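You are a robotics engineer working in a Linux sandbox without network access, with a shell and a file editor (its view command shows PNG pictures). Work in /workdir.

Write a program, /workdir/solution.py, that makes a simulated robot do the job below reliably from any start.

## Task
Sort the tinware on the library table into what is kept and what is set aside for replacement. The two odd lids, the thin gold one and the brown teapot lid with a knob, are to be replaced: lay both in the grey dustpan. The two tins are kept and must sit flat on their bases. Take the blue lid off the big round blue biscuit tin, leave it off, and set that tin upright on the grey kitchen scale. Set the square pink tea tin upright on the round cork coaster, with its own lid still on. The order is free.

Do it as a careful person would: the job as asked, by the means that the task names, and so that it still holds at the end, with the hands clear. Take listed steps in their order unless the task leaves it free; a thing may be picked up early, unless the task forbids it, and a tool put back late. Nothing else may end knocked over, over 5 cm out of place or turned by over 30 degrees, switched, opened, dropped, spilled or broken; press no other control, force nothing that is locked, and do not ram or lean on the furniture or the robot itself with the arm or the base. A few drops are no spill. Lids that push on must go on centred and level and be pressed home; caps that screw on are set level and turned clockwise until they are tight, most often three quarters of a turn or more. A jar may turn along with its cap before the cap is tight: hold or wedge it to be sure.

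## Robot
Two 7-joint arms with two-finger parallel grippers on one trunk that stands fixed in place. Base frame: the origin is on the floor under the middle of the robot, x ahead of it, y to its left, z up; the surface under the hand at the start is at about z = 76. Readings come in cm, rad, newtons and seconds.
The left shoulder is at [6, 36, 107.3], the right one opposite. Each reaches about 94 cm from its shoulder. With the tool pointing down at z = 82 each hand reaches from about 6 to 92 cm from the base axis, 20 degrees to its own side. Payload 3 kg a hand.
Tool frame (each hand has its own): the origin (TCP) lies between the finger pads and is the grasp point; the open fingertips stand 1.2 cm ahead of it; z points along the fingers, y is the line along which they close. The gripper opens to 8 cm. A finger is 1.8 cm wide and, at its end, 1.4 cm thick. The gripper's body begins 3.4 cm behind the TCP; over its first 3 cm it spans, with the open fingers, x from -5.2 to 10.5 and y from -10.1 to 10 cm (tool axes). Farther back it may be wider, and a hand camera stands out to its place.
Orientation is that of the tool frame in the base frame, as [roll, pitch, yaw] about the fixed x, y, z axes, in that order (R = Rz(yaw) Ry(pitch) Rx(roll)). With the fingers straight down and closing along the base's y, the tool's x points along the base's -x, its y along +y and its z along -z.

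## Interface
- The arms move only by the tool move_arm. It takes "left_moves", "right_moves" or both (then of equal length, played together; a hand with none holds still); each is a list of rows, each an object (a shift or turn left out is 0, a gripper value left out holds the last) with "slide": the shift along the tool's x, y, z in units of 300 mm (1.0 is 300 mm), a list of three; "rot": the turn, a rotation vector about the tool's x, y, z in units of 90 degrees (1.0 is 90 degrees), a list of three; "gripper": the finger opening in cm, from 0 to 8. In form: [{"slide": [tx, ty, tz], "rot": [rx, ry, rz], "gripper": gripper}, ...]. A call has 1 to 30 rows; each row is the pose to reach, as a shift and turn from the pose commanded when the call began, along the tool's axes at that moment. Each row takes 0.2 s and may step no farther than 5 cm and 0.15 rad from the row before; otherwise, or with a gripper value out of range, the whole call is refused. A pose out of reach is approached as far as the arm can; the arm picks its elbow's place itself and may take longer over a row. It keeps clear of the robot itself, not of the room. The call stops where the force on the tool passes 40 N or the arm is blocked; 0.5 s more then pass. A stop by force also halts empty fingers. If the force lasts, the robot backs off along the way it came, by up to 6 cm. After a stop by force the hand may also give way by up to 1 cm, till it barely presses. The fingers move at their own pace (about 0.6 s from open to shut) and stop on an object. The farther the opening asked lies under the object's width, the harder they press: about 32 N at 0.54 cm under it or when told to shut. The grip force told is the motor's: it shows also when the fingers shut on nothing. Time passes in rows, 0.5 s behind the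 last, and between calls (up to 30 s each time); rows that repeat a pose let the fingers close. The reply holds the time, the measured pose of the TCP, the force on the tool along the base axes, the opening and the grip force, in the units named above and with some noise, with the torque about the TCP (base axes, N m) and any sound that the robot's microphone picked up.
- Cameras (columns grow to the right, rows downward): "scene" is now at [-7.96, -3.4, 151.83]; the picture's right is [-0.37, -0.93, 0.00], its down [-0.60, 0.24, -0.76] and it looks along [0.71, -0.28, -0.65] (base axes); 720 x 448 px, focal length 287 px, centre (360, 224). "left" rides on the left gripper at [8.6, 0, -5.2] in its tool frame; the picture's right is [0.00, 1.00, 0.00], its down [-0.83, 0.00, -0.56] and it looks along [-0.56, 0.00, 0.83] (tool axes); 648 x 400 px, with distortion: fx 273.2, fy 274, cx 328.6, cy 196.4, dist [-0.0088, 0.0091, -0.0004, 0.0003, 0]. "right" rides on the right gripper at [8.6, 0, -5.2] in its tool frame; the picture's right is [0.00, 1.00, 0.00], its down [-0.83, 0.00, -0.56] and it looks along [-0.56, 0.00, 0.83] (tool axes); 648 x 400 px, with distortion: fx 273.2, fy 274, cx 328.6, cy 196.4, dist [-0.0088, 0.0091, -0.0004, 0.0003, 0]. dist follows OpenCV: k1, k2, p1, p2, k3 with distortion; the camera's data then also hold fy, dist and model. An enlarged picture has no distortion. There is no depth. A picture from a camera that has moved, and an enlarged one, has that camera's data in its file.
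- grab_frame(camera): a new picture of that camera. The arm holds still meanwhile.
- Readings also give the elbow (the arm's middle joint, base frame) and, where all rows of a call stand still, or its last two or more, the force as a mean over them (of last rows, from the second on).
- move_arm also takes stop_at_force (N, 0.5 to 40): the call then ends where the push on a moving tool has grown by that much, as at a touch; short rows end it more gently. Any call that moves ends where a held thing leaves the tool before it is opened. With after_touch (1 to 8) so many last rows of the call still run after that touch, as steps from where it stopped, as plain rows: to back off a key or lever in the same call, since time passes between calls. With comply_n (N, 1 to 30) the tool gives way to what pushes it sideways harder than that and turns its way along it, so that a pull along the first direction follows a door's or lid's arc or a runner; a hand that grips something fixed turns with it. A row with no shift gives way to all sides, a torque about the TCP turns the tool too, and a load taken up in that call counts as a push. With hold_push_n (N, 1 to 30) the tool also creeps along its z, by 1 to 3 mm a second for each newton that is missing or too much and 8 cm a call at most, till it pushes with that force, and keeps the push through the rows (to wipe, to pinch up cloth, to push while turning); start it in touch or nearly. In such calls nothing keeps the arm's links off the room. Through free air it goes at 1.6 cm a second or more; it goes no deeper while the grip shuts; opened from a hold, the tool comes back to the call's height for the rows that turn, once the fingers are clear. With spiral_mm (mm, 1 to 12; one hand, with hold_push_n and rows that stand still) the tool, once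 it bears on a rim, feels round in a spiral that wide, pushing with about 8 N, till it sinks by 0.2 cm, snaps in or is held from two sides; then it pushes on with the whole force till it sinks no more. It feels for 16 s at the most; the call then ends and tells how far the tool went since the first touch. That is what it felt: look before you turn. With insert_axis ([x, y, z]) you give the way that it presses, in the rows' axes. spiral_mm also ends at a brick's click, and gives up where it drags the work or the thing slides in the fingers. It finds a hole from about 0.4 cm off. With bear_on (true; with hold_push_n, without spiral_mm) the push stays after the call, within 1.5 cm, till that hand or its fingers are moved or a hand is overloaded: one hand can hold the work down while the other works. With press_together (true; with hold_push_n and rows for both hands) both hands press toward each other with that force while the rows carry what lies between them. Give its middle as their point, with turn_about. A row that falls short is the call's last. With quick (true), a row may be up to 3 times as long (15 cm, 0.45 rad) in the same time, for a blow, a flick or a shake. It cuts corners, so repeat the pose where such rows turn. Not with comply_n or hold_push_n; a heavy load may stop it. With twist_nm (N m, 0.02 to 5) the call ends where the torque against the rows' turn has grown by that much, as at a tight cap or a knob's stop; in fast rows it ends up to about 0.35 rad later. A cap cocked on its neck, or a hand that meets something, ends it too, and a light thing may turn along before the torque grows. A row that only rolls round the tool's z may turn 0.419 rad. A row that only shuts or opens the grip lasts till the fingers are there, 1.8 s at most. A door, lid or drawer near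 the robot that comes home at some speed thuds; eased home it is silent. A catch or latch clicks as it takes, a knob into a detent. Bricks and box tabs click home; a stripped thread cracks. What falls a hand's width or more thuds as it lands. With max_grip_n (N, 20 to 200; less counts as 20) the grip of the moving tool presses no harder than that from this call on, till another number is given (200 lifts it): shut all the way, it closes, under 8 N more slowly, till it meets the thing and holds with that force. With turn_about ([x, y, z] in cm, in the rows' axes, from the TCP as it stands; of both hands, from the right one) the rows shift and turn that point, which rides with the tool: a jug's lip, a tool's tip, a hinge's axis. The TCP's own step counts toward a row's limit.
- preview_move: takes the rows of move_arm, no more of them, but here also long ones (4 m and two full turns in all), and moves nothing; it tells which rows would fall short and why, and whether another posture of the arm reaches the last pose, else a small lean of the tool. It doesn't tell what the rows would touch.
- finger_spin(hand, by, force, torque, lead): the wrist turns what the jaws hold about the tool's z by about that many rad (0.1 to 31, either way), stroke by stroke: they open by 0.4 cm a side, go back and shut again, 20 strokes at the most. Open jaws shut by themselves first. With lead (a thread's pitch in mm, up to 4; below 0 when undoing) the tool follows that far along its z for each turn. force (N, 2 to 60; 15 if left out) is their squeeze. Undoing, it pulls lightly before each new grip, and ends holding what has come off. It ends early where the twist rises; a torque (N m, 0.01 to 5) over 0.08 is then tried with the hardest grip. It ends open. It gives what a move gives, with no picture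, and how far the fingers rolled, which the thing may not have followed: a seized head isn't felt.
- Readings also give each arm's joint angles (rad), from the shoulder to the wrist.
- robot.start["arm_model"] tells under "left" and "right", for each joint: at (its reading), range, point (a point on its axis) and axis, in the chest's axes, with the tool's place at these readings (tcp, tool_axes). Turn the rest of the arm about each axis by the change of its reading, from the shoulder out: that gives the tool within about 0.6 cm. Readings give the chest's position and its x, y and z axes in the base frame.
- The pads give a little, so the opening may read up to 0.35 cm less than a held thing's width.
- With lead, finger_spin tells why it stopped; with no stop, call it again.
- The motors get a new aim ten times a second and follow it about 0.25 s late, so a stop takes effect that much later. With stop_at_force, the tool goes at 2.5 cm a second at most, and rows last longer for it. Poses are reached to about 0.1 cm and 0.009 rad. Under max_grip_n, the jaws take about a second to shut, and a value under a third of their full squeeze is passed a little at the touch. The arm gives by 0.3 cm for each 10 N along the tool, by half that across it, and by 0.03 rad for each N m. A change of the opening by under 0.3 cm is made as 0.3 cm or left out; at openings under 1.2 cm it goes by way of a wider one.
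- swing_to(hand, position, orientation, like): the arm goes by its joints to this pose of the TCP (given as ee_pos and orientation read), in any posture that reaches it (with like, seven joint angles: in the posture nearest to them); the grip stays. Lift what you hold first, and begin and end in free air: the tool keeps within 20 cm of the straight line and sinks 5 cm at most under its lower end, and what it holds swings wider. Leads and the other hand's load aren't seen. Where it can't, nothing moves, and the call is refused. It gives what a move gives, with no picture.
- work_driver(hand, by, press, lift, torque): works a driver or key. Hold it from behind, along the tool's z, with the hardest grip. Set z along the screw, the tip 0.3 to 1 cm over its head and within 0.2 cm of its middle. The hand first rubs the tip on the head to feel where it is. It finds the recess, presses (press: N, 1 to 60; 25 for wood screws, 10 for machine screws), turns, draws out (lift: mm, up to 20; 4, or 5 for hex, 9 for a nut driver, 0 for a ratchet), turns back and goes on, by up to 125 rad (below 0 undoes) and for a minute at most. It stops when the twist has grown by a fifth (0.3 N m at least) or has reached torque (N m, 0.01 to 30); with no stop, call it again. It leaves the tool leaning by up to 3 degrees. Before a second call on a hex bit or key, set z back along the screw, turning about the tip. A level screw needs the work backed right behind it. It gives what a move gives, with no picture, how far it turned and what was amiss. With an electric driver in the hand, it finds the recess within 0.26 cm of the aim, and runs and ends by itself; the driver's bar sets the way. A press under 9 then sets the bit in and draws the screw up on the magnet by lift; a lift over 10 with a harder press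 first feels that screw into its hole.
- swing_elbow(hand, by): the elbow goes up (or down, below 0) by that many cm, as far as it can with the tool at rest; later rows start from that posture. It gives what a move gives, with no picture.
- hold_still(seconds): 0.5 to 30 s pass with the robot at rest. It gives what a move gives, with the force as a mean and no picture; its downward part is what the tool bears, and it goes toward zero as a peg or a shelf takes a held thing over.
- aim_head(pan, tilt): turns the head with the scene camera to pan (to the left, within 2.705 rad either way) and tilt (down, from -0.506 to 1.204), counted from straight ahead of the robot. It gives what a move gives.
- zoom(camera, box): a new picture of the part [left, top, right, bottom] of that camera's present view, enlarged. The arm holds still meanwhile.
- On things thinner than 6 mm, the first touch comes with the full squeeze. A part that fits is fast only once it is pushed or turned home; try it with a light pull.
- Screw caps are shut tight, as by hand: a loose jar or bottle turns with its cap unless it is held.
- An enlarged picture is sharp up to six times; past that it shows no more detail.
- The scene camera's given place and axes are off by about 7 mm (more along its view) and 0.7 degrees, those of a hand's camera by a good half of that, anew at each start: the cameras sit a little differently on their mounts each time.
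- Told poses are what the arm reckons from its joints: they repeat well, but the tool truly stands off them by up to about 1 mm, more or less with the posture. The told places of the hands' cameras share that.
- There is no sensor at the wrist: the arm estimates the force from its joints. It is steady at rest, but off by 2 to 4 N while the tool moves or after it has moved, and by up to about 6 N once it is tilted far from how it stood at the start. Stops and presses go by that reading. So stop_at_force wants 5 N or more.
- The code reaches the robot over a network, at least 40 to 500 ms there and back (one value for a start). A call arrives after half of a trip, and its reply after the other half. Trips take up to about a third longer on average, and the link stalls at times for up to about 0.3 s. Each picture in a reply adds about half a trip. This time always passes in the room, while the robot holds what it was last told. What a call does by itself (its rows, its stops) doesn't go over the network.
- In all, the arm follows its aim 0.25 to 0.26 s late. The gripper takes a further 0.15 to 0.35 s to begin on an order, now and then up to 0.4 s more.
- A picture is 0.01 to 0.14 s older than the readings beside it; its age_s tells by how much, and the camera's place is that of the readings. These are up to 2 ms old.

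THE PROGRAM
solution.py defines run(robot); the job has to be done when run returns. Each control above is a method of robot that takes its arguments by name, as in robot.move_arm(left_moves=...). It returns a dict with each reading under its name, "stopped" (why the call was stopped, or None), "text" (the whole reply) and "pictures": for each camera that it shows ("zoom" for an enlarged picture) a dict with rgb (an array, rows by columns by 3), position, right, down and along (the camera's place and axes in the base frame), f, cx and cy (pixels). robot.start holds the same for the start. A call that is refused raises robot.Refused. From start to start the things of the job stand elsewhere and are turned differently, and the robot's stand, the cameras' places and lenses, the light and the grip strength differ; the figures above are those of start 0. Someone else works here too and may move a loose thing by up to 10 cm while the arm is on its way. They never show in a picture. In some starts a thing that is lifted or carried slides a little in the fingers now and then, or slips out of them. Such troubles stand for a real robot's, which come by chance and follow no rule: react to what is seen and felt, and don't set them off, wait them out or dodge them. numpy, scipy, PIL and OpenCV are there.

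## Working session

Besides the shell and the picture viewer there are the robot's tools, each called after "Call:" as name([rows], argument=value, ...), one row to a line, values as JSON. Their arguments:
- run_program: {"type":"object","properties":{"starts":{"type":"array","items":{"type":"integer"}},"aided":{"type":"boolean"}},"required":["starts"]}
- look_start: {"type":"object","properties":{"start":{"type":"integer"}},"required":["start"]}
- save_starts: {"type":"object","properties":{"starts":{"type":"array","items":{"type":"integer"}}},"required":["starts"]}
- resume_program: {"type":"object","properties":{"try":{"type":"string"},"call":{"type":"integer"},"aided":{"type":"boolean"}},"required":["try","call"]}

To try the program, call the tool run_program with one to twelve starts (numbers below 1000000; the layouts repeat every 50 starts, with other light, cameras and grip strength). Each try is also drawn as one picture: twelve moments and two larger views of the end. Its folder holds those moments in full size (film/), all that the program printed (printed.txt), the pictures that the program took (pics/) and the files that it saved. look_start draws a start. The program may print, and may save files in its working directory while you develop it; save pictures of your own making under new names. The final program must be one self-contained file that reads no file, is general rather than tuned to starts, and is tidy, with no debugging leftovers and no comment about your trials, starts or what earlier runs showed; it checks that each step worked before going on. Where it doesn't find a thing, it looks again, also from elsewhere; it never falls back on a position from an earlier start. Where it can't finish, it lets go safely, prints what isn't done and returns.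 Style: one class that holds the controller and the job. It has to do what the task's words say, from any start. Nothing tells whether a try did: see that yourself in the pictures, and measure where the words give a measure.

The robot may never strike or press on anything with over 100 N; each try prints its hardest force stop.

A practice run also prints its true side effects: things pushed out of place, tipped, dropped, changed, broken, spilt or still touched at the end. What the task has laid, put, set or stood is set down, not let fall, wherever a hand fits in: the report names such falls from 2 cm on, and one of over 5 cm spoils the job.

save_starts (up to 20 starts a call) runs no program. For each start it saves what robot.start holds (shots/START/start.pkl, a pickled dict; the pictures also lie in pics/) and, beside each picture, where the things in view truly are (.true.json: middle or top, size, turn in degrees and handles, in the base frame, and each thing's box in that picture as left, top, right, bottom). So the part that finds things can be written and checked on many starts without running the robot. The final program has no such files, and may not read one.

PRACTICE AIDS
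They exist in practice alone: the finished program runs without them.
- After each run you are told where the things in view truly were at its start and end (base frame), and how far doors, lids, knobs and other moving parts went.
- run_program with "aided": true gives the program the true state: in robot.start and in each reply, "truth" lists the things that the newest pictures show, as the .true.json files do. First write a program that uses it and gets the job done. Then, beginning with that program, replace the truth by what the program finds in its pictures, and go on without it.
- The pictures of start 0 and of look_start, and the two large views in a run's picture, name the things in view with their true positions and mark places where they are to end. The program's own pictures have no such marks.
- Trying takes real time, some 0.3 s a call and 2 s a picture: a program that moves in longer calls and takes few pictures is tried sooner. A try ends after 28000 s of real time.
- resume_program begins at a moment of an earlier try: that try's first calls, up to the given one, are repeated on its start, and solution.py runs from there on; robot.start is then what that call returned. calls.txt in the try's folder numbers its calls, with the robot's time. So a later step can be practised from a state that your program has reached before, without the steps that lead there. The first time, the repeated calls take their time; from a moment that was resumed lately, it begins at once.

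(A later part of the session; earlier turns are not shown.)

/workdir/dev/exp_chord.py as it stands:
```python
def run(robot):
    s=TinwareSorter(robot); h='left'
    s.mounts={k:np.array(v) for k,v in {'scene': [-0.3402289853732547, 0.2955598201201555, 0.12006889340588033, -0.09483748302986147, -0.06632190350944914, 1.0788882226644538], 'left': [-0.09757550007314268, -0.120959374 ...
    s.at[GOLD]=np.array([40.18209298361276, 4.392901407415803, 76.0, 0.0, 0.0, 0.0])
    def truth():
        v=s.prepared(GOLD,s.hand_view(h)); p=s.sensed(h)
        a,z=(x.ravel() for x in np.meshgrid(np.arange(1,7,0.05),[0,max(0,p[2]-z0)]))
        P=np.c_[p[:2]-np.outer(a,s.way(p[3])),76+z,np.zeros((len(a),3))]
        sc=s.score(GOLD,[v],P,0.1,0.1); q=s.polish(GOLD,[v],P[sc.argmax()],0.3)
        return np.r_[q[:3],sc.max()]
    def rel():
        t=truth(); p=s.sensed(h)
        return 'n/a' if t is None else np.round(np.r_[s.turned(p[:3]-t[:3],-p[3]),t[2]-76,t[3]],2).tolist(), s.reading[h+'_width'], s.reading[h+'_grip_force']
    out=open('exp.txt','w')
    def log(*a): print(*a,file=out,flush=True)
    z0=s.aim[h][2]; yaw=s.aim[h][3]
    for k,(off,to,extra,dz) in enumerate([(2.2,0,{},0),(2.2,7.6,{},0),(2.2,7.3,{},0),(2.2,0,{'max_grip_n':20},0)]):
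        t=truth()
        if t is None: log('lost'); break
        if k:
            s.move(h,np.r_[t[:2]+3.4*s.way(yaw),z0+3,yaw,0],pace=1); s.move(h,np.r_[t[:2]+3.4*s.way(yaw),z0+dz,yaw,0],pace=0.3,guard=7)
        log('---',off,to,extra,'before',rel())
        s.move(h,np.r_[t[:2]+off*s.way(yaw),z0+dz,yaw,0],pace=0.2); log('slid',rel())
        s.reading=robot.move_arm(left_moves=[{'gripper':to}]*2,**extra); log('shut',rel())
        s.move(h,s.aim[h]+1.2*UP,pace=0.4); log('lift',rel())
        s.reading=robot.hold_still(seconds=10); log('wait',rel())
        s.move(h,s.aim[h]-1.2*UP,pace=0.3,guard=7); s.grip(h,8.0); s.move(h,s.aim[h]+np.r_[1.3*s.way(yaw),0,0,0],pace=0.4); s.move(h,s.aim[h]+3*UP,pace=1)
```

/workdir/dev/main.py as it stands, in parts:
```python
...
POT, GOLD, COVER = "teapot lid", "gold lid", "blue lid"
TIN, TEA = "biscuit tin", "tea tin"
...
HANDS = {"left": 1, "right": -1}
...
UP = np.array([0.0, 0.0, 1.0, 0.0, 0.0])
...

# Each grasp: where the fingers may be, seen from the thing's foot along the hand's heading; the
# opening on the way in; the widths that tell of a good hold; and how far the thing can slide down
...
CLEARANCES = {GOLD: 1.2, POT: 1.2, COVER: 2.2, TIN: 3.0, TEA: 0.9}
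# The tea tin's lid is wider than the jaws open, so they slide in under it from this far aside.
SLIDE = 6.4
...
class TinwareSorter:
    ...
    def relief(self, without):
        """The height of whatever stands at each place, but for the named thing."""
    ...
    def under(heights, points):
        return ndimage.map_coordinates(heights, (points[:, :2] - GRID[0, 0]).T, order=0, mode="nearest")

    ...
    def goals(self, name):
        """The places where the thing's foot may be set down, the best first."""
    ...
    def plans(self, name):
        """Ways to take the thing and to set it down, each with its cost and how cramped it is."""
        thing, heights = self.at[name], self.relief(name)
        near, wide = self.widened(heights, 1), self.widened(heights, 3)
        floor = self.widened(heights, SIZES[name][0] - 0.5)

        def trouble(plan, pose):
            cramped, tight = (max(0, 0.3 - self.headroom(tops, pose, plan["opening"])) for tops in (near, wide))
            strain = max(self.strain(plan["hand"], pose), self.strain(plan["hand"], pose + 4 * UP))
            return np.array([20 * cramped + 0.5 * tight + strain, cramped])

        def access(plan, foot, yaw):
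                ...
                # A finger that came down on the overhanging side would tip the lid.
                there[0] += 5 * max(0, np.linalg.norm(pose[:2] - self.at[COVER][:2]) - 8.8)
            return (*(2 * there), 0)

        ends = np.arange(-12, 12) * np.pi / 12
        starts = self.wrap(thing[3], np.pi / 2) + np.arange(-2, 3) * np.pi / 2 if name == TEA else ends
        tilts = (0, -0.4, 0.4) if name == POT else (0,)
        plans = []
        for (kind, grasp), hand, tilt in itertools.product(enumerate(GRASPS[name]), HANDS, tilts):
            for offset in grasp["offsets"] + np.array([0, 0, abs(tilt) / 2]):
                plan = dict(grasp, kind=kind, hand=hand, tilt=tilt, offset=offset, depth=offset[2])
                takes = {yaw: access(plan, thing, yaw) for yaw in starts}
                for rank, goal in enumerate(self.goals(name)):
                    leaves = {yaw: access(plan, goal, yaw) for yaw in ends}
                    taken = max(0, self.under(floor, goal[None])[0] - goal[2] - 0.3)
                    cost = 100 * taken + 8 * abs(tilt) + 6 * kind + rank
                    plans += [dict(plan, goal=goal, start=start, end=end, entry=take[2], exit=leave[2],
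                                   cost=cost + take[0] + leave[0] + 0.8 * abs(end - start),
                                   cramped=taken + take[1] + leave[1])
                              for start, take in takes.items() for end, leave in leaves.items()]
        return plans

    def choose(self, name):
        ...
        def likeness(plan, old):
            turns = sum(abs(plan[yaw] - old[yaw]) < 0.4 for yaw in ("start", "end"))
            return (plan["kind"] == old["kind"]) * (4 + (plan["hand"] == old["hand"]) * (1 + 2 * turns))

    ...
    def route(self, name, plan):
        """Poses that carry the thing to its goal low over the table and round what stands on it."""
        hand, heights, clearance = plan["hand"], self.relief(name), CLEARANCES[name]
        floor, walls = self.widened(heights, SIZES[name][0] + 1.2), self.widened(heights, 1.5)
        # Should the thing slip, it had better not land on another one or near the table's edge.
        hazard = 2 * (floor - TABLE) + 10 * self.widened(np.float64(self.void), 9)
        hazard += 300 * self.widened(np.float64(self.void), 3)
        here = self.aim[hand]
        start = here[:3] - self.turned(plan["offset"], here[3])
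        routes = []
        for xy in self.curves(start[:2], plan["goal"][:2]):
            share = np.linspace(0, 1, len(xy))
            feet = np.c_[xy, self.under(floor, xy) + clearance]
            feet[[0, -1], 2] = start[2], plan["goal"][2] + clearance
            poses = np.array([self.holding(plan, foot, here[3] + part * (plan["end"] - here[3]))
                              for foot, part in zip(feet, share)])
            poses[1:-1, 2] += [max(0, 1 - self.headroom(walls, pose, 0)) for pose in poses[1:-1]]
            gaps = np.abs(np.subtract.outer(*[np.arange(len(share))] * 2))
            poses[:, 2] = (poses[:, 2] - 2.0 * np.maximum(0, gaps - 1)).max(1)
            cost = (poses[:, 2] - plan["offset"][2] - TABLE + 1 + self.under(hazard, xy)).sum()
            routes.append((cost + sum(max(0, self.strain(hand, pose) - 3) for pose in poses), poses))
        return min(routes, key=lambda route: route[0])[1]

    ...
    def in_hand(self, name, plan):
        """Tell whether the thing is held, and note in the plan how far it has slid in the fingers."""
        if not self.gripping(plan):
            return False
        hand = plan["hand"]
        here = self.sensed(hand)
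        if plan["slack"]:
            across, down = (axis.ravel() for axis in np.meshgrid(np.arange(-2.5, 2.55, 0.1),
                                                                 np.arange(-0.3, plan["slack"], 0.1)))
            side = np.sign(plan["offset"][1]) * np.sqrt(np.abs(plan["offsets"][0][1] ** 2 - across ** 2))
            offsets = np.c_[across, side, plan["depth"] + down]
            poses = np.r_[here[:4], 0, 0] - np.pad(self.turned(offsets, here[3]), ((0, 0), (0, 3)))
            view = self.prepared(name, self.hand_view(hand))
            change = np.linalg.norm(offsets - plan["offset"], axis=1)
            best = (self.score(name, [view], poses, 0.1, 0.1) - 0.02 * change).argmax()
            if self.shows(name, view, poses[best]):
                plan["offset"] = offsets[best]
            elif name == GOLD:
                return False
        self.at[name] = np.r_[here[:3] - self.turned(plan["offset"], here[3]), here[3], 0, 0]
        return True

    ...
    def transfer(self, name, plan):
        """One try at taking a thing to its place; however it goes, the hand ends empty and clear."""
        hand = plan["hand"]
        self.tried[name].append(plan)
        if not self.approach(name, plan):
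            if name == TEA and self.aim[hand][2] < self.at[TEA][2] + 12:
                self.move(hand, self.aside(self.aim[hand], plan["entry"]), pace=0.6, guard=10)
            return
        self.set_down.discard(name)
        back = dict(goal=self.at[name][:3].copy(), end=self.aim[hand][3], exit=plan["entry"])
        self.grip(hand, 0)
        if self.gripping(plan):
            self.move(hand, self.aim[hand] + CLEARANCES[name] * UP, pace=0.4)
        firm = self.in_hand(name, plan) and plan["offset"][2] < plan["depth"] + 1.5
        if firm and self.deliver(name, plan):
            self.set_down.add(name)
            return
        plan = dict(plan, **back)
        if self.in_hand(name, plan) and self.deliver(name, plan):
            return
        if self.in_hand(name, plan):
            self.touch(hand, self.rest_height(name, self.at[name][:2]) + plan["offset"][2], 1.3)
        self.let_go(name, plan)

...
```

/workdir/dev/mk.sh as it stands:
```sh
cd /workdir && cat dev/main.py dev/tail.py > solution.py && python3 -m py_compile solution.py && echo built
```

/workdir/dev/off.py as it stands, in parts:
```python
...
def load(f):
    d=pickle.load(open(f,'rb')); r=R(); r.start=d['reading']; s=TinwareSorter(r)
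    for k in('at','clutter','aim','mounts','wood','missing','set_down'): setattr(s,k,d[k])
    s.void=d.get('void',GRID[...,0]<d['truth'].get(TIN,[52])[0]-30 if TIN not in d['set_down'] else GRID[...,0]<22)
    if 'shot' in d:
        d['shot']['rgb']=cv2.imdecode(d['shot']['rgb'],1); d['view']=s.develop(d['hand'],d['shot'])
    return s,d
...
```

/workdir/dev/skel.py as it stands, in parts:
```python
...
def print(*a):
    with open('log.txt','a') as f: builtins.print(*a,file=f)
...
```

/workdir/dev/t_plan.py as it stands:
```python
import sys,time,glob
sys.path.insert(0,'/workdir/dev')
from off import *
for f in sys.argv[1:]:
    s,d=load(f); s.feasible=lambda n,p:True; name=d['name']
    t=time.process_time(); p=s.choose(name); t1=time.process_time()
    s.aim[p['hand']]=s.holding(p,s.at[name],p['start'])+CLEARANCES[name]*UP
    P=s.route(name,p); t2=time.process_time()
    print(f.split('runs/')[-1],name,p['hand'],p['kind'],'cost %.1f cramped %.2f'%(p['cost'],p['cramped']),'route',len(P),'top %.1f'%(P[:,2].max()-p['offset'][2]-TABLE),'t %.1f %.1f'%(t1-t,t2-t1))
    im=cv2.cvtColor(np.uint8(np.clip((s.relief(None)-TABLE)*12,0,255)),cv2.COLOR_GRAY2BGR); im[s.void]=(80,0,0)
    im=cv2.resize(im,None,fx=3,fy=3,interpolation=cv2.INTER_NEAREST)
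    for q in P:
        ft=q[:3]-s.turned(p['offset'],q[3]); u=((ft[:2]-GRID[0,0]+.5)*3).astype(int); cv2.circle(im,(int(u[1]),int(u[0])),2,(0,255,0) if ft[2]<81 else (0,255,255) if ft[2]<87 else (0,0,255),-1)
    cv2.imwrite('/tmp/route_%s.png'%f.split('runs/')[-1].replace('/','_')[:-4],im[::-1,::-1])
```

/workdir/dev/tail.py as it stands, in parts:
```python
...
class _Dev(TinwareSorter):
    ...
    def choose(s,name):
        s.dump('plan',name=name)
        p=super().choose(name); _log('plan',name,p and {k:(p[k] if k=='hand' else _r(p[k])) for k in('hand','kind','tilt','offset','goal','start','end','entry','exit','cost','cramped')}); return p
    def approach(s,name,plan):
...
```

Call:
resume_program(try="016_start9", call=203, aided=true)

```text
start 9: the program ran to its end; ended at 541 s after 62 calls; force stops 0; side effects: wax lid was dropped, not set down; wax tin lid was let fall 10 cm into its place; picture: runs/019_start9/film.png
truly, at the start (base frame, cm): wax tin lid middle [45.2, 14.0, 85.2], turned -90.0 degrees; dustpan top [37.0, -32.0, 76.5], turned -90.0 degrees; teapot lid middle [58.0, -17.0, 78.0], turned -90.0 degrees; biscuit tin middle [52.0, 15.0, 80.2], turned -90.0 degrees; kitchen scale pan top [84.8, 4.0, 77.8], turned -90.0 degrees; tea tin middle [45.2, -3.0, 81.6], turned 24.0 degrees; coaster middle [59.2, -6.1, 76.3], turned 180.0 degrees; lid middle [52.0, 15.0, 84.8], turned -90.0 degrees; lid middle [45.2, -3.0, 86.7], turned 24.0 degrees; mug middle [64.0, -31.0, 80.7], turned -70.0 degrees; dustpan middle [37.0, -28.2, 79.2], turned -90.0 degrees; teaspoon middle [54.0, -42.0, 76.7], turned -85.0 degrees; kettle lid middle [87.4, -30.6, 97.5], turned to -0.0 degrees (shut 0.0, open 82.0); mug middle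 [69.0, -45.0, 80.7], turned -120.0 degrees; kettle switch middle [76.7, -33.1, 79.8], turned to 0.0 degrees (shut 0.0, open 14.0); milk jug middle [80.0, -16.0, 81.0], turned 90.0 degrees
truly, at the end (base frame, cm): wax tin lid middle [40.2, 4.4, 76.4], turned 119.0 degrees; dustpan top [37.0, -32.0, 76.5], turned -90.0 degrees; teapot lid middle [42.0, -32.3, 78.4], turned -90.0 degrees; biscuit tin middle [85.3, 4.6, 82.0], turned -82.0 degrees; tea tin middle [59.2, -6.2, 82.2], turned 30.0 degrees; coaster middle [59.2, -6.1, 76.3], turned 180.0 degrees; middle table drawer middle [41.1, -5.0, 65.3], slid to 0.0 (shut 0.0, open 28.1); lid middle [59.2, -6.2, 87.3], turned 30.0 degrees; lid middle [45.8, 39.1, 77.7], turned -90.0 degrees; dustpan middle [37.0, -28.2, 79.2], turned -90.0 degrees; mug middle [64.0, -31.0, 80.7], turned -70.0 degrees; book middle [61.0, -63.0, 77.5], turned -179.0 degrees; kitchen scale middle [83.0, 4.0, 76.9], turned -90.0 degrees; teaspoon middle [54.0, -42.0, 76.7], turned -85.0 degrees; biscuit middle [84.8, 9.0, 80.2], turned 19.0 degrees; water jug middle [63.0, -84.0, 86.5], turned 70.0 degrees
truly, parts that move: kettle lid turns from 0 (shut) to 82 (open) degrees: -0 at the start, -0 to -0 on the way, -0 at the end; kettle switch turns from 0 (shut) to 14 (open) degrees: 0 at the start, 0 to 0 on the way, 0 at the end; right table drawer slides from 0 (shut) to 281 (open) mm: 0 at the start, 0 to 0 on the way, 0 at the end; kitchen scale tare button slides from 0 (shut) to 2 (open) mm: -0 at the start, -0 to -0 on the way, -0 at the end; middle table drawer slides from 0 (shut) to 281 (open) mm: 0 at the start, 0 to 0 on the way, 0 at the end; left table drawer slides from 0 (shut) to 281 (open) mm: 0 at the start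, 0 to 0 on the way, 0 at the end
```

```bash
cd /workdir && cat runs/019_start9/exp.txt
```

```text
--- 2.2 0 {} before ([3.03, -0.19, 2.14, 0.0, 0.72], 7.96, 0.1)
slid ([2.2, -0.11, 2.17, 0.0, 0.8], 7.96, 0.1)
shut ([2.18, -0.13, 2.15, 0.0, 0.8], 0.0, 27.1)
lift ([2.19, -0.13, 3.32, 0.0, 0.82], 0.0, 27.2)
wait ([2.2, -0.12, 3.31, 0.0, 0.82], 0.0, 27.8)
--- 2.2 7.6 {} before ([3.36, -0.04, 2.15, 0.0, 0.84], 8.0, 0.1)
slid ([2.2, 0.01, 2.14, 0.0, 0.82], 8.0, 0.1)
shut ([2.17, -0.01, 2.15, 0.0, 0.82], 7.6, 0.0)
lift ([2.16, -0.01, 3.29, 0.0, 0.85], 7.6, 0.1)
wait ([2.18, -0.02, 3.29, 0.0, 0.85], 7.6, 0.0)
--- 2.2 7.3 {} before ([3.4, 0.09, 2.08, 0.0, 0.84], 8.0, 0.1)
slid ([2.13, -0.02, 2.14, 0.0, 0.83], 8.0, 0.0)
shut ([2.14, 0.0, 2.14, 0.0, 0.84], 7.31, 0.2)
lift ([2.16, 0.03, 3.37, 0.0, 0.84], 7.31, 0.1)
wait ([2.16, 0.03, 3.36, 0.0, 0.85], 7.31, 0.1)
--- 2.2 0 {'max_grip_n': 20} before ([3.4, 0.02, 2.15, 0.0, 0.86], 8.0, 0.1)
slid ([2.24, -0.0, 2.12, 0.0, 0.84], 8.0, 0.0)
shut ([2.23, -0.0, 2.12, 0.0, 0.85], 0.0, 19.8)
lift ([2.22, -0.01, 3.37, 0.0, 0.85], 0.0, 19.2)
wait ([2.23, -0.0, 3.36, 0.0, 0.86], 0.0, 19.7)
```

```bash
cd /workdir && python3 -c "
import pickle
for n in (159,164,183,140):
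    d=pickle.load(open('runs/016_start9/view_%d.pkl'%n,'rb')); print(d['reading']['left_ee_pos'],d['aim']['left'],d['at']['gold lid'],d['reading']['time'])
"; sed -n 196,204p runs/016_start9/calls.txt;  sed -n 200,208p runs/019_start9/calls.txt
```

```text
[43.35, 3.58, 83.44] [ 4.33732478e+01  3.55607970e+00  8.34040000e+01 -2.61677418e-01
 -5.00003361e-04] [40.18827567  4.40752474 76.          0.          0.          0.        ] 413.3
[43.36, 3.61, 77.34] [ 4.33420000e+01  3.52000000e+00  7.73670000e+01 -2.60579690e-01
 -5.00003361e-03] [40.18209298  4.39290141 76.          0.          0.          0.        ] 424.4
[40.5, 2.72, 77.34] [ 4.04910000e+01  2.72000000e+00  7.73490000e+01 -7.88589468e-01
  2.00000507e-03] [38.15031868  5.00399872 76.          0.          0.          0.        ] 463.0
[36.01, 3.41, 78.14] [ 3.60190000e+01  3.41000000e+00  7.81310000e+01 -1.30861962e+00
  5.00014720e-03] [40.09354799  4.46665439 76.          0.          0.          0.        ] 376.7
196 410.8 s move_arm
197 411.1 s grab_frame
198 413.3 s move_arm
199 413.8 s grab_frame
200 415.2 s move_arm
201 419.6 s move_arm
202 423.5 s move_arm
203 424.4 s move_arm
204 424.7 s grab_frame
200 414.5 s move_arm
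201 418.8 s move_arm
202 421.0 s move_arm
203 422.0 s move_arm
204 422.3 s grab_frame
205 422.9 s grab_frame
206 424.9 s move_arm
207 425.2 s grab_frame
208 427.6 s move_arm
```

```bash
cd /workdir && sed -i "s/z0=s.aim\[h\]\[2\]; yaw/z0=77.35; s.move(h,s.aim[h]+3*UP,pace=1); yaw/; s/        if k:/        if 1:/; s/\[0,max(0,p\[2\]-z0)\]/[0,max(0,min(1.2,p[2]-z0))]/" dev/exp_chord.py && cat dev/main.py dev/exp_chord.py > solution.py
```

```text
(no output)
```

Call:
resume_program(try="016_start9", call=203, aided=true)

```text
start 9: the program ran to its end; ended at 549 s after 65 calls; force stops 0; side effects: none; picture: runs/020_start9/film.png
truly, at the start (base frame, cm): wax tin lid middle [45.2, 14.0, 85.2], turned -90.0 degrees; dustpan top [37.0, -32.0, 76.5], turned -90.0 degrees; teapot lid middle [58.0, -17.0, 78.0], turned -90.0 degrees; biscuit tin middle [52.0, 15.0, 80.2], turned -90.0 degrees; kitchen scale pan top [84.8, 4.0, 77.8], turned -90.0 degrees; tea tin middle [45.2, -3.0, 81.6], turned 24.0 degrees; coaster middle [59.2, -6.1, 76.3], turned 180.0 degrees; lid middle [52.0, 15.0, 84.8], turned -90.0 degrees; lid middle [45.2, -3.0, 86.7], turned 24.0 degrees; mug middle [64.0, -31.0, 80.7], turned -70.0 degrees; dustpan middle [37.0, -28.2, 79.2], turned -90.0 degrees; teaspoon middle [54.0, -42.0, 76.7], turned -85.0 degrees; kettle lid middle [87.4, -30.6, 97.5], turned to -0.0 degrees (shut 0.0, open 82.0); mug middle [69.0, -45.0, 80.7], turned -120.0 degrees; kettle switch middle [76.7, -33.1, 79.8], turned to 0.0 degrees (shut 0.0, open 14.0); milk jug middle [80.0, -16.0, 81.0], turned 90.0 degrees
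truly, at the end (base frame, cm): wax tin lid middle [26.6, 7.7, 76.4], turned 104.0 degrees; dustpan top [37.0, -32.0, 76.5], turned -90.0 degrees; teapot lid middle [42.0, -32.3, 78.4], turned -90.0 degrees; biscuit tin middle [85.3, 4.6, 82.0], turned -82.0 degrees; tea tin middle [59.2, -6.2, 82.2], turned 30.0 degrees; coaster middle [59.2, -6.1, 76.3], turned 180.0 degrees; middle table drawer middle [41.1, -5.0, 65.3], slid to 0.0 (shut 0.0, open 28.1); lid middle [59.2, -6.2, 87.3], turned 30.0 degrees; lid middle [45.8, 39.1, 77.7], turned -90.0 degrees; dustpan middle [37.0, -28.2, 79.2], turned -90.0 degrees; book middle [61.0, -63.0, 77.5], turned -179.0 degrees; teaspoon middle [54.0, -42.0, 76.7], turned -85.0 degrees; water jug middle [63.0, -84.0, 86.5], turned 70.0 degrees; right table drawer middle [41.1, -58.3, 65.3], slid to 0.0 (shut 0.0, open 28.1)
truly, parts that move: kettle lid turns from 0 (shut) to 82 (open) degrees: -0 at the start, -0 to -0 on the way, -0 at the end; kettle switch turns from 0 (shut) to 14 (open) degrees: 0 at the start, 0 to 0 on the way, 0 at the end; middle table drawer slides from 0 (shut) to 281 (open) mm: 0 at the start, 0 to 0 on the way, 0 at the end; right table drawer slides from 0 (shut) to 281 (open) mm: 0 at the start, 0 to 0 on the way, 0 at the end; left table drawer slides from 0 (shut) to 281 (open) mm: 0 at the start, 0 to 0 on the way, 0 at the end
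```

```bash
cd /workdir && cat runs/020_start9/exp.txt
```

```text
--- 2.2 0 {} before ([3.39, -0.06, 1.37, 0.0, 0.82], 7.96, 0.0)
slid ([2.79, 0.02, 1.35, 0.0, 0.83], 7.96, 0.1)
shut ([6.91, 0.03, 1.35, 0.0, 0.72], 0.0, 27.1)
lift ([6.92, 0.02, 2.51, 0.0, 0.78], 0.0, 26.9)
wait ([6.92, 0.03, 2.51, 0.0, 0.76], 0.0, 27.7)
--- 2.2 7.6 {} before ([3.24, 0.04, 1.31, 0.0, 0.82], 7.97, 0.1)
slid ([2.72, 0.02, 1.38, 0.0, 0.81], 7.97, 0.1)
shut ([3.29, 0.06, 1.37, 0.0, 0.82], 7.57, 0.2)
lift ([3.32, 0.09, 2.55, 0.0, 0.82], 7.57, 0.1)
wait ([3.31, 0.1, 2.53, 0.0, 0.82], 7.57, 0.1)
--- 2.2 7.3 {} before ([3.43, 0.01, 1.35, 0.0, 0.83], 7.97, 0.0)
slid ([2.75, 0.02, 1.38, 0.0, 0.82], 7.97, 0.1)
shut ([7.41, 0.29, 1.37, 0.0, 0.27], 7.27, 0.0)
lift ([7.43, 0.32, 2.54, 0.0, 0.29], 7.27, 0.2)
wait ([7.44, 0.3, 2.53, 0.0, 0.31], 7.27, 0.0)
--- 2.2 0 {'max_grip_n': 20} before ([3.36, -0.1, 1.33, 0.0, 0.79], 7.97, 0.1)
slid ([2.77, 0.06, 1.35, 0.0, 0.81], 7.97, 0.0)
shut ([5.44, 0.19, 1.34, 0.0, 0.7], 0.0, 27.4)
lift ([5.46, 0.16, 2.53, 0.0, 0.77], 0.0, 26.4)
wait ([5.48, 0.15, 2.53, 0.0, 0.78], 0.0, 27.2)
```

```bash
cd /workdir && python3 - <<'EOF'
s=open('dev/main.py').read()
def rep(a,b):
    global s
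    assert s.count(a)==1,(s.count(a),a)
    s=s.replace(a,b)
a=s.index('# Each grasp: where'); b=s.index("# The tea tin's lid is wider")
s=s[:a]+'''# Each grasp: how far the fingers are from the thing's middle and above its foot; the opening on the
# way in; the widths that tell of a good hold; how far the thing can slide down in it; and how high
# it is carried over whatever lies under it.
GRASPS = {
    GOLD: dict(radius=4.35, depth=1.4, opening=2.4, widths=(-0.1, 0.7), slack=0.8, clearance=1.2),
    POT: dict(radius=0, depth=3.6, opening=5.0, widths=(1.4, 2.3), slack=0, clearance=1.2),
    COVER: dict(radius=0, depth=3.2, opening=5.0, widths=(1.5, 2.4), slack=0, clearance=2.2),
    TIN: dict(radius=9.47, depth=6.2, opening=3.2, widths=(0.12, 1.2), slack=3.5, clearance=3.0),
    TEA: dict(radius=0, depth=8.7, opening=8.0, widths=(6.9, 7.7), slack=2.0, clearance=0.9),
}
'''+s[b:]
a=s.index('        for (kind, grasp), hand, tilt in'); b=s.index('        return plans\n')
s=s[:a]+'''        for hand, tilt, side in itertools.product(HANDS, tilts, {-grasp["radius"], grasp["radius"]}):
            plan = dict(grasp, hand=hand, tilt=tilt, offset=np.array([0, side, grasp["depth"] + abs(tilt) / 2]))
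            takes = {yaw: access(plan, thing, yaw) for yaw in starts}
            for rank, goal in enumerate(self.goals(name)):
                leaves = {yaw: access(plan, goal, yaw) for yaw in ends}
                taken = max(0, self.under(floor, goal[None])[0] - goal[2] - 0.3)
                cost = 100 * taken + 8 * abs(tilt) + rank
                plans += [dict(plan, goal=goal, start=start, end=end, entry=take[2], exit=leave[2],
                               cost=cost + take[0] + leave[0] + 0.8 * abs(end - start),
                               cramped=taken + take[1] + leave[1])
                          for start, take in takes.items() for end, leave in leaves.items()]
'''+s[b:]
rep('''        thing, heights = self.at[name], self.relief(name)
        near''','''        thing, grasp, heights = self.at[name], GRASPS[name], self.relief(name)
        near''')
rep('''            return (plan["kind"] == old["kind"]) * (4 + (plan["hand"] == old["hand"]) * (1 + 2 * turns))''',
'''            return (plan["hand"] == old["hand"]) * (1 + 2 * turns)''')
rep('''self.relief(name), CLEARANCES[name]''','''self.relief(name), plan["clearance"]''')
rep('''CLEARANCES[name] * UP''','''plan["clearance"] * UP''')
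rep('''plan["offsets"][0][1] ** 2''','''plan["radius"] ** 2''')
open('dev/main.py','w').write(s)
t=open('dev/tail.py').read().replace("'hand','kind',","'hand',"); open('dev/tail.py','w').write(t)
t=open('dev/t_plan.py').read().replace("p['kind'],","").replace("CLEARANCES[name]","p['clearance']"); open('dev/t_plan.py','w').write(t)
EOF
sh dev/mk.sh; python3 dev/t_plan.py runs/015_start9/plan_022.pkl runs/015_start9/plan_042.pkl runs/015_start2/plan_1*.pkl; python3 -m pyflakes dev/main.py 2>&1 | head
```

```text
built
015_start9/plan_022.pkl gold lid right cost 0.9 cramped 0.00 route 29 top 10.1 t 0.1 0.1
015_start9/plan_042.pkl gold lid left cost 295.9 cramped 14.20 route 25 top 12.8 t 0.1 0.1
015_start2/plan_106.pkl blue lid left cost 0.3 cramped 0.00 route 15 top 10.7 t 0.0 0.1
015_start2/plan_129.pkl biscuit tin left cost 63.5 cramped 0.00 route 19 top 5.0 t 0.1 0.1
015_start2/plan_150.pkl biscuit tin left cost 64.0 cramped 0.00 route 19 top 5.0 t 0.1 0.1
015_start2/plan_178.pkl tea tin right cost 0.1 cramped 0.00 route 19 top 1.5 t 0.0 0.1
python3.13: No module named pyflakes
```

Call:
run_program(starts=[2,5,9,14,8,10], aided=true)

```text
start 2: the program ran to its end; ended at 380 s after 154 calls; force stops 0; side effects: none; picture: runs/021_start2/film.png
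truly, at the start (base frame, cm): wax tin lid middle [50.2, 9.0, 85.2], turned -90.0 degrees; dustpan top [42.0, -37.0, 76.5], turned -90.0 degrees; teapot lid middle [68.9, -19.7, 78.0], turned 111.0 degrees; biscuit tin middle [57.0, 10.0, 80.2], turned -90.0 degrees; kitchen scale pan top [89.8, -1.0, 77.8], turned -90.0 degrees; tea tin middle [36.5, 7.3, 81.6], turned -162.0 degrees; coaster middle [65.1, -7.2, 76.3], turned -179.0 degrees; lid middle [57.0, 10.0, 84.8], turned -90.0 degrees; mug middle [69.0, -36.0, 80.7], turned -70.0 degrees; lid middle [36.5, 7.3, 86.7], turned -162.0 degrees; kettle lid middle [92.4, -35.6, 97.5], turned to -0.0 degrees (shut 0.0, open 82.0); mug middle [74.0, -50.0, 80.7], turned -120.0 degrees; teaspoon middle [59.0, -47.0, 76.7], turned -85.0 degrees; kettle switch middle [81.7, -38.1, 79.8], turned to 0.0 degrees (shut 0.0, open 14.0); dustpan middle [42.0, -33.2, 79.2], turned -90.0 degrees; milk jug middle [85.0, -21.0, 81.0], turned 90.0 degrees
truly, at the end (base frame, cm): wax tin lid middle [47.1, -36.6, 76.8], turned -90.0 degrees; dustpan top [42.0, -37.0, 76.5], turned -90.0 degrees; teapot lid middle [37.0, -37.6, 78.4], turned 113.0 degrees; biscuit tin middle [88.7, 0.8, 82.0], turned -65.0 degrees; kitchen scale pan top [89.8, -1.0, 77.8], turned -90.0 degrees; tea tin middle [64.7, -7.3, 82.2], turned -165.0 degrees; coaster middle [65.1, -7.2, 76.3], turned -179.0 degrees; dustpan middle [42.0, -33.2, 79.2], turned -90.0 degrees; teaspoon middle [59.0, -47.0, 76.7], turned -85.0 degrees; book middle [66.0, -68.0, 77.5], turned -179.0 degrees; book middle [67.0, 56.0, 77.5], turned 38.0 degrees; lid middle [51.0, 34.0, 77.7], turned -90.0 degrees
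truly, parts that move: kettle lid turns from 0 (shut) to 82 (open) degrees: -0 at the start, -0 to -0 on the way, -0 at the end; kettle switch turns from 0 (shut) to 14 (open) degrees: 0 at the start, 0 to 0 on the way, 0 at the end; kitchen scale tare button slides from 0 (shut) to 2 (open) mm: -0 at the start, -0 to -0 on the way, -0 at the end; middle table drawer slides from 0 (shut) to 281 (open) mm: 0 at the start, 0 to 0 on the way, 0 at the end; left table drawer slides from 0 (shut) to 281 (open) mm: 0 at the start, 0 to 0 on the way, 0 at the end; right table drawer slides from 0 (shut) to 281 (open) mm: 0 at the start, 0 to 0 on the way, 0 at the end
The tinware is sorted.

start 5: the program ran to its end; ended at 303 s after 156 calls; force stops 0; side effects: none; picture: runs/021_start5/film.png
truly, at the start (base frame, cm): wax tin lid middle [45.2, 19.0, 85.2], turned -90.0 degrees; dustpan top [36.5, -24.1, 76.5], turned -93.0 degrees; teapot lid middle [60.7, -12.0, 78.0], turned 19.0 degrees; biscuit tin middle [52.0, 20.0, 80.2], turned -90.0 degrees; kitchen scale pan top [84.8, 9.0, 77.8], turned -90.0 degrees; tea tin middle [32.9, 14.3, 81.6], turned 27.0 degrees; coaster middle [60.6, -0.1, 76.3], turned 93.0 degrees; kettle lid middle [87.4, -25.6, 97.5], turned to -0.0 degrees (shut 0.0, open 82.0); mug middle [64.0, -26.0, 80.7], turned -70.0 degrees; milk jug middle [80.0, -11.0, 81.0], turned 90.0 degrees; kettle switch middle [76.7, -28.1, 79.8], turned to 0.0 degrees (shut 0.0, open 14.0); kettle middle [86.6, -28.3, 87.4], turned -105.0 degrees; lid middle [52.0, 20.0, 84.8], turned -90.0 degrees; mug middle [69.0, -40.0, 80.7], turned -120.0 degrees; kitchen scale tare button middle [74.4, 3.5, 77.9], slid to -0.0 (shut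 0.0, open 0.2); kettle base middle [87.5, -25.3, 77.1], turned -105.0 degrees
truly, at the end (base frame, cm): wax tin lid middle [41.4, -23.6, 76.8], turned -90.0 degrees; dustpan top [36.5, -24.1, 76.5], turned -93.0 degrees; teapot lid middle [31.4, -24.3, 78.4], turned 15.0 degrees; biscuit tin middle [84.8, 9.3, 82.0], turned -69.0 degrees; kitchen scale pan top [84.8, 9.0, 77.8], turned -90.0 degrees; tea tin middle [60.2, -0.2, 82.2], turned 30.0 degrees; coaster middle [60.6, -0.1, 76.3], turned 93.0 degrees; lid middle [45.9, 44.0, 77.7], turned -90.0 degrees; water jug middle [63.0, -79.0, 86.5], turned 70.0 degrees; book middle [61.0, -58.0, 77.5], turned -179.0 degrees; book middle [62.0, 66.0, 77.5], turned 38.0 degrees; teaspoon middle [54.0, -37.0, 76.7], turned -85.0 degrees
truly, parts that move: kettle lid turns from 0 (shut) to 82 (open) degrees: -0 at the start, -0 to -0 on the way, -0 at the end; kettle switch turns from 0 (shut) to 14 (open) degrees: 0 at the start, 0 to 0 on the way, 0 at the end; kitchen scale tare button slides from 0 (shut) to 2 (open) mm: -0 at the start, -0 to -0 on the way, -0 at the end; middle table drawer slides from 0 (shut) to 281 (open) mm: 0 at the start, 0 to 0 on the way, 0 at the end; left table drawer slides from 0 (shut) to 281 (open) mm: 0 at the start, 0 to 0 on the way, 0 at the end; right table drawer slides from 0 (shut) to 281 (open) mm: 0 at the start, 0 to 0 on the way, 0 at the end
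The tinware is sorted.

start 9: the program ran to its end; ended at 340 s after 154 calls; force stops 0; side effects: none; picture: runs/021_start9/film.png
truly, at the start (base frame, cm): wax tin lid middle [45.2, 14.0, 85.2], turned -90.0 degrees; dustpan top [37.0, -32.0, 76.5], turned -90.0 degrees; teapot lid middle [58.0, -17.0, 78.0], turned -90.0 degrees; biscuit tin middle [52.0, 15.0, 80.2], turned -90.0 degrees; kitchen scale pan top [84.8, 4.0, 77.8], turned -90.0 degrees; tea tin middle [45.2, -3.0, 81.6], turned 24.0 degrees; coaster middle [59.2, -6.1, 76.3], turned 180.0 degrees; lid middle [52.0, 15.0, 84.8], turned -90.0 degrees; lid middle [45.2, -3.0, 86.7], turned 24.0 degrees; mug middle [64.0, -31.0, 80.7], turned -70.0 degrees; dustpan middle [37.0, -28.2, 79.2], turned -90.0 degrees; teaspoon middle [54.0, -42.0, 76.7], turned -85.0 degrees; kettle lid middle [87.4, -30.6, 97.5], turned to -0.0 degrees (shut 0.0, open 82.0); mug middle [69.0, -45.0, 80.7], turned -120.0 degrees; kettle switch middle [76.7, -33.1, 79.8], turned to 0.0 degrees (shut 0.0, open 14.0); milk jug middle [80.0, -16.0, 81.0], turned 90.0 degrees
truly, at the end (base frame, cm): wax tin lid middle [42.3, -32.5, 76.8], turned -92.0 degrees; dustpan top [37.0, -32.0, 76.5], turned -90.0 degrees; teapot lid middle [32.1, -32.5, 78.4], turned -90.0 degrees; biscuit tin middle [85.3, 4.3, 82.0], turned -86.0 degrees; tea tin middle [59.1, -6.2, 82.2], turned 30.0 degrees; coaster middle [59.2, -6.1, 76.3], turned 180.0 degrees; book middle [61.0, -63.0, 77.5], turned -179.0 degrees; book middle [62.0, 61.0, 77.5], turned 38.0 degrees; lid middle [46.0, 39.0, 77.7], turned -90.0 degrees; teaspoon middle [54.0, -42.0, 76.7], turned -85.0 degrees; water jug middle [63.0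, -84.0, 86.5], turned 70.0 degrees; dustpan middle [37.0, -28.2, 79.2], turned -90.0 degrees; right table drawer middle [41.1, -58.3, 65.3], slid to 0.0 (shut 0.0, open 28.1)
truly, parts that move: kettle lid turns from 0 (shut) to 82 (open) degrees: -0 at the start, -0 to -0 on the way, -0 at the end; kettle switch turns from 0 (shut) to 14 (open) degrees: 0 at the start, 0 to 0 on the way, 0 at the end; right table drawer slides from 0 (shut) to 281 (open) mm: 0 at the start, 0 to 0 on the way, 0 at the end; kitchen scale tare button slides from 0 (shut) to 2 (open) mm: -0 at the start, -0 to -0 on the way, -0 at the end; middle table drawer slides from 0 (shut) to 281 (open) mm: 0 at the start, 0 to 0 on the way, 0 at the end; left table drawer slides from 0 (shut) to 281 (open) mm: 0 at the start, 0 to 0 on the way, 0 at the end
The tinware is sorted.

start 14: the program ran to its end; ended at 305 s after 156 calls; force stops 0; side effects: none; picture: runs/021_start14/film.png
truly, at the start (base frame, cm): wax tin lid middle [45.2, 9.0, 85.2], turned -90.0 degrees; dustpan top [37.0, -37.0, 76.5], turned -90.0 degrees; teapot lid middle [64.7, -21.9, 78.0], turned 95.0 degrees; biscuit tin middle [52.0, 10.0, 80.2], turned -90.0 degrees; kitchen scale pan top [84.8, -1.0, 77.8], turned -90.0 degrees; tea tin middle [34.4, -4.4, 81.6], turned -107.0 degrees; coaster middle [57.0, -9.0, 76.3], turned 76.0 degrees; lid middle [52.0, 10.0, 84.8], turned -90.0 degrees; mug middle [64.0, -36.0, 80.7], turned -70.0 degrees; kettle lid middle [87.4, -35.6, 97.5], turned to -0.0 degrees (shut 0.0, open 82.0); kettle switch middle [76.7, -38.1, 79.8], turned to 0.0 degrees (shut 0.0, open 14.0); milk jug middle [80.0, -21.0, 81.0], turned 90.0 degrees; mug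 middle [69.0, -50.0, 80.7], turned -120.0 degrees; kettle middle [86.6, -38.3, 87.4], turned -105.0 degrees; lid middle [34.4, -4.4, 86.7], turned -107.0 degrees; teaspoon middle [54.0, -47.0, 76.7], turned -85.0 degrees
truly, at the end (base frame, cm): wax tin lid middle [42.0, -37.4, 76.8], turned -92.0 degrees; dustpan top [37.0, -37.0, 76.5], turned -90.0 degrees; teapot lid middle [32.0, -37.4, 78.4], turned 140.0 degrees; biscuit tin middle [84.8, -0.5, 82.0], turned -53.0 degrees; tea tin middle [57.0, -8.7, 82.2], turned -104.0 degrees; coaster middle [57.0, -9.0, 76.3], turned 76.0 degrees; teaspoon middle [54.0, -47.0, 76.7], turned -85.0 degrees; book middle [61.0, -68.0, 77.5], turned -179.0 degrees; book middle [62.0, 56.0, 77.5], turned 38.0 degrees; dustpan middle [37.0, -33.2, 79.2], turned -90.0 degrees; lid middle [45.8, 34.0, 77.7], turned -91.0 degrees; right table drawer middle [41.1, -63.3, 65.3], slid to 0.0 (shut 0.0, open 28.1)
truly, parts that move: kettle lid turns from 0 (shut) to 82 (open) degrees: -0 at the start, -0 to -0 on the way, -0 at the end; kettle switch turns from 0 (shut) to 14 (open) degrees: 0 at the start, 0 to 0 on the way, 0 at the end; kitchen scale tare button slides from 0 (shut) to 2 (open) mm: -0 at the start, -0 to -0 on the way, -0 at the end; right table drawer slides from 0 (shut) to 281 (open) mm: 0 at the start, 0 to 0 on the way, 0 at the end; middle table drawer slides from 0 (shut) to 281 (open) mm: 0 at the start, 0 to 0 on the way, 0 at the end; left table drawer slides from 0 (shut) to 281 (open) mm: 0 at the start, 0 to 0 on the way, 0 at the end
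The tinware is sorted.

start 8: the program ran to its end; ended at 306 s after 157 calls; force stops 0; side effects: none; picture: runs/021_start8/film.png
truly, at the start (base frame, cm): wax tin lid middle [50.2, 19.0, 85.2], turned -90.0 degrees; dustpan top [42.0, -27.0, 76.5], turned -90.0 degrees; teapot lid middle [68.1, -12.3, 78.0], turned 96.0 degrees; biscuit tin middle [57.0, 20.0, 80.2], turned -90.0 degrees; kitchen scale pan top [89.8, 9.0, 77.8], turned -90.0 degrees; tea tin middle [33.1, 1.9, 81.6], turned -174.0 degrees; coaster middle [65.0, 1.8, 76.3], turned 2.0 degrees; lid middle [57.0, 20.0, 84.8], turned -90.0 degrees; mug middle [69.0, -26.0, 80.7], turned -70.0 degrees; mug middle [74.0, -40.0, 80.7], turned -120.0 degrees; teaspoon middle [59.0, -37.0, 76.7], turned -85.0 degrees; kettle switch middle [81.7, -28.1, 79.8], turned to 0.0 degrees (shut 0.0, open 14.0); kettle lid middle [92.4, -25.6, 97.5], turned to -0.0 degrees (shut 0.0, open 82.0); dustpan middle [42.0, -23.2, 79.2], turned -90.0 degrees; milk jug middle [85.0, -11.0, 81.0], turned 90.0 degrees; kettle middle [91.7, -28.3, 87.4], turned -105.0 degrees
truly, at the end (base frame, cm): wax tin lid middle [47.0, -27.5, 76.8], turned -93.0 degrees; dustpan top [42.0, -27.0, 76.5], turned -90.0 degrees; teapot lid middle [37.2, -27.4, 78.4], turned 125.0 degrees; biscuit tin middle [90.0, 9.3, 82.0], turned -94.0 degrees; tea tin middle [64.7, 1.6, 82.2], turned -165.0 degrees; coaster middle [65.0, 1.8, 76.3], turned 2.0 degrees; lid middle [51.1, 44.0, 77.7], turned -90.0 degrees; water jug middle [68.0, -79.0, 86.5], turned 70.0 degrees; book middle [66.0, -58.0, 77.5], turned -179.0 degrees; book middle [67.0, 66.0, 77.5], turned 38.0 degrees
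truly, parts that move: kettle switch turns from 0 (shut) to 14 (open) degrees: 0 at the start, 0 to 0 on the way, 0 at the end; kettle lid turns from 0 (shut) to 82 (open) degrees: -0 at the start, -0 to -0 on the way, -0 at the end; middle table drawer slides from 0 (shut) to 281 (open) mm: 0 at the start, 0 to 0 on the way, 0 at the end; kitchen scale tare button slides from 0 (shut) to 2 (open) mm: -0 at the start, -0 to -0 on the way, -0 at the end; right table drawer slides from 0 (shut) to 281 (open) mm: 0 at the start, 0 to 0 on the way, 0 at the end; left table drawer slides from 0 (shut) to 281 (open) mm: 0 at the start, 0 to 0 on the way, 0 at the end
The tinware is sorted.

start 10: the program ran to its end; ended at 460 s after 225 calls; force stops 0; side effects: wax lid was dropped, not set down; wax tin lid was let fall 7 cm into its place; picture: runs/021_start10/film.png
truly, at the start (base frame, cm): wax tin lid middle [45.2, 14.0, 85.2], turned -90.0 degrees; dustpan top [37.0, -32.0, 76.5], turned -90.0 degrees; teapot lid middle [55.5, -17.9, 78.0], turned -9.0 degrees; biscuit tin middle [52.0, 15.0, 80.2], turned -90.0 degrees; kitchen scale pan top [84.8, 4.0, 77.8], turned -90.0 degrees; tea tin middle [28.9, -3.1, 81.6], turned 118.0 degrees; coaster middle [60.2, -5.2, 76.3], turned 82.0 degrees; mug middle [64.0, -31.0, 80.7], turned -70.0 degrees; lid middle [52.0, 15.0, 84.8], turned -90.0 degrees; dustpan middle [37.0, -28.2, 79.2], turned -90.0 degrees; teaspoon middle [54.0, -42.0, 76.7], turned -85.0 degrees; mug middle [69.0, -45.0, 80.7], turned -120.0 degrees; kettle switch middle [76.7, -33.1, 79.8], turned to 0.0 degrees (shut 0.0, open 14.0); kettle lid middle [87.4, -30.6, 97.5], turned to -0.0 degrees (shut 0.0, open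 82.0); milk jug middle [80.0, -16.0, 81.0], turned 90.0 degrees; lid middle [28.9, -3.1, 86.7], turned 118.0 degrees
truly, at the end (base frame, cm): wax tin lid middle [40.2, 5.8, 76.4], turned -116.0 degrees; dustpan top [37.0, -32.0, 76.5], turned -90.0 degrees; teapot lid middle [42.0, -32.5, 78.4], turned 141.0 degrees; biscuit tin middle [85.2, 4.1, 82.0], turned -87.0 degrees; tea tin middle [60.3, -5.2, 82.2], turned 120.0 degrees; coaster middle [60.2, -5.2, 76.3], turned 82.0 degrees; book middle [61.0, -63.0, 77.5], turned -179.0 degrees; book middle [62.0, 61.0, 77.5], turned 38.0 degrees; lid middle [46.0, 39.0, 77.7], turned -89.0 degrees; teaspoon middle [54.0, -42.0, 76.7], turned -85.0 degrees; water jug middle [63.0, -84.0, 86.5], turned 70.0 degrees; dustpan middle [37.0, -28.2, 79.2], turned -90.0 degrees
truly, parts that move: kettle switch turns from 0 (shut) to 14 (open) degrees: 0 at the start, 0 to 0 on the way, 0 at the end; kettle lid turns from 0 (shut) to 82 (open) degrees: -0 at the start, -0 to -0 on the way, -0 at the end; right table drawer slides from 0 (shut) to 281 (open) mm: 0 at the start, 0 to 0 on the way, 0 at the end; kitchen scale tare button slides from 0 (shut) to 2 (open) mm: -0 at the start, -0 to -0 on the way, -0 at the end; middle table drawer slides from 0 (shut) to 281 (open) mm: 0 at the start, 0 to 0 on the way, 0 at the end; left table drawer slides from 0 (shut) to 281 (open) mm: 0 at the start, 0 to 0 on the way, 0 at the end
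Not done: the gold lid is not in its place on the dustpan
```

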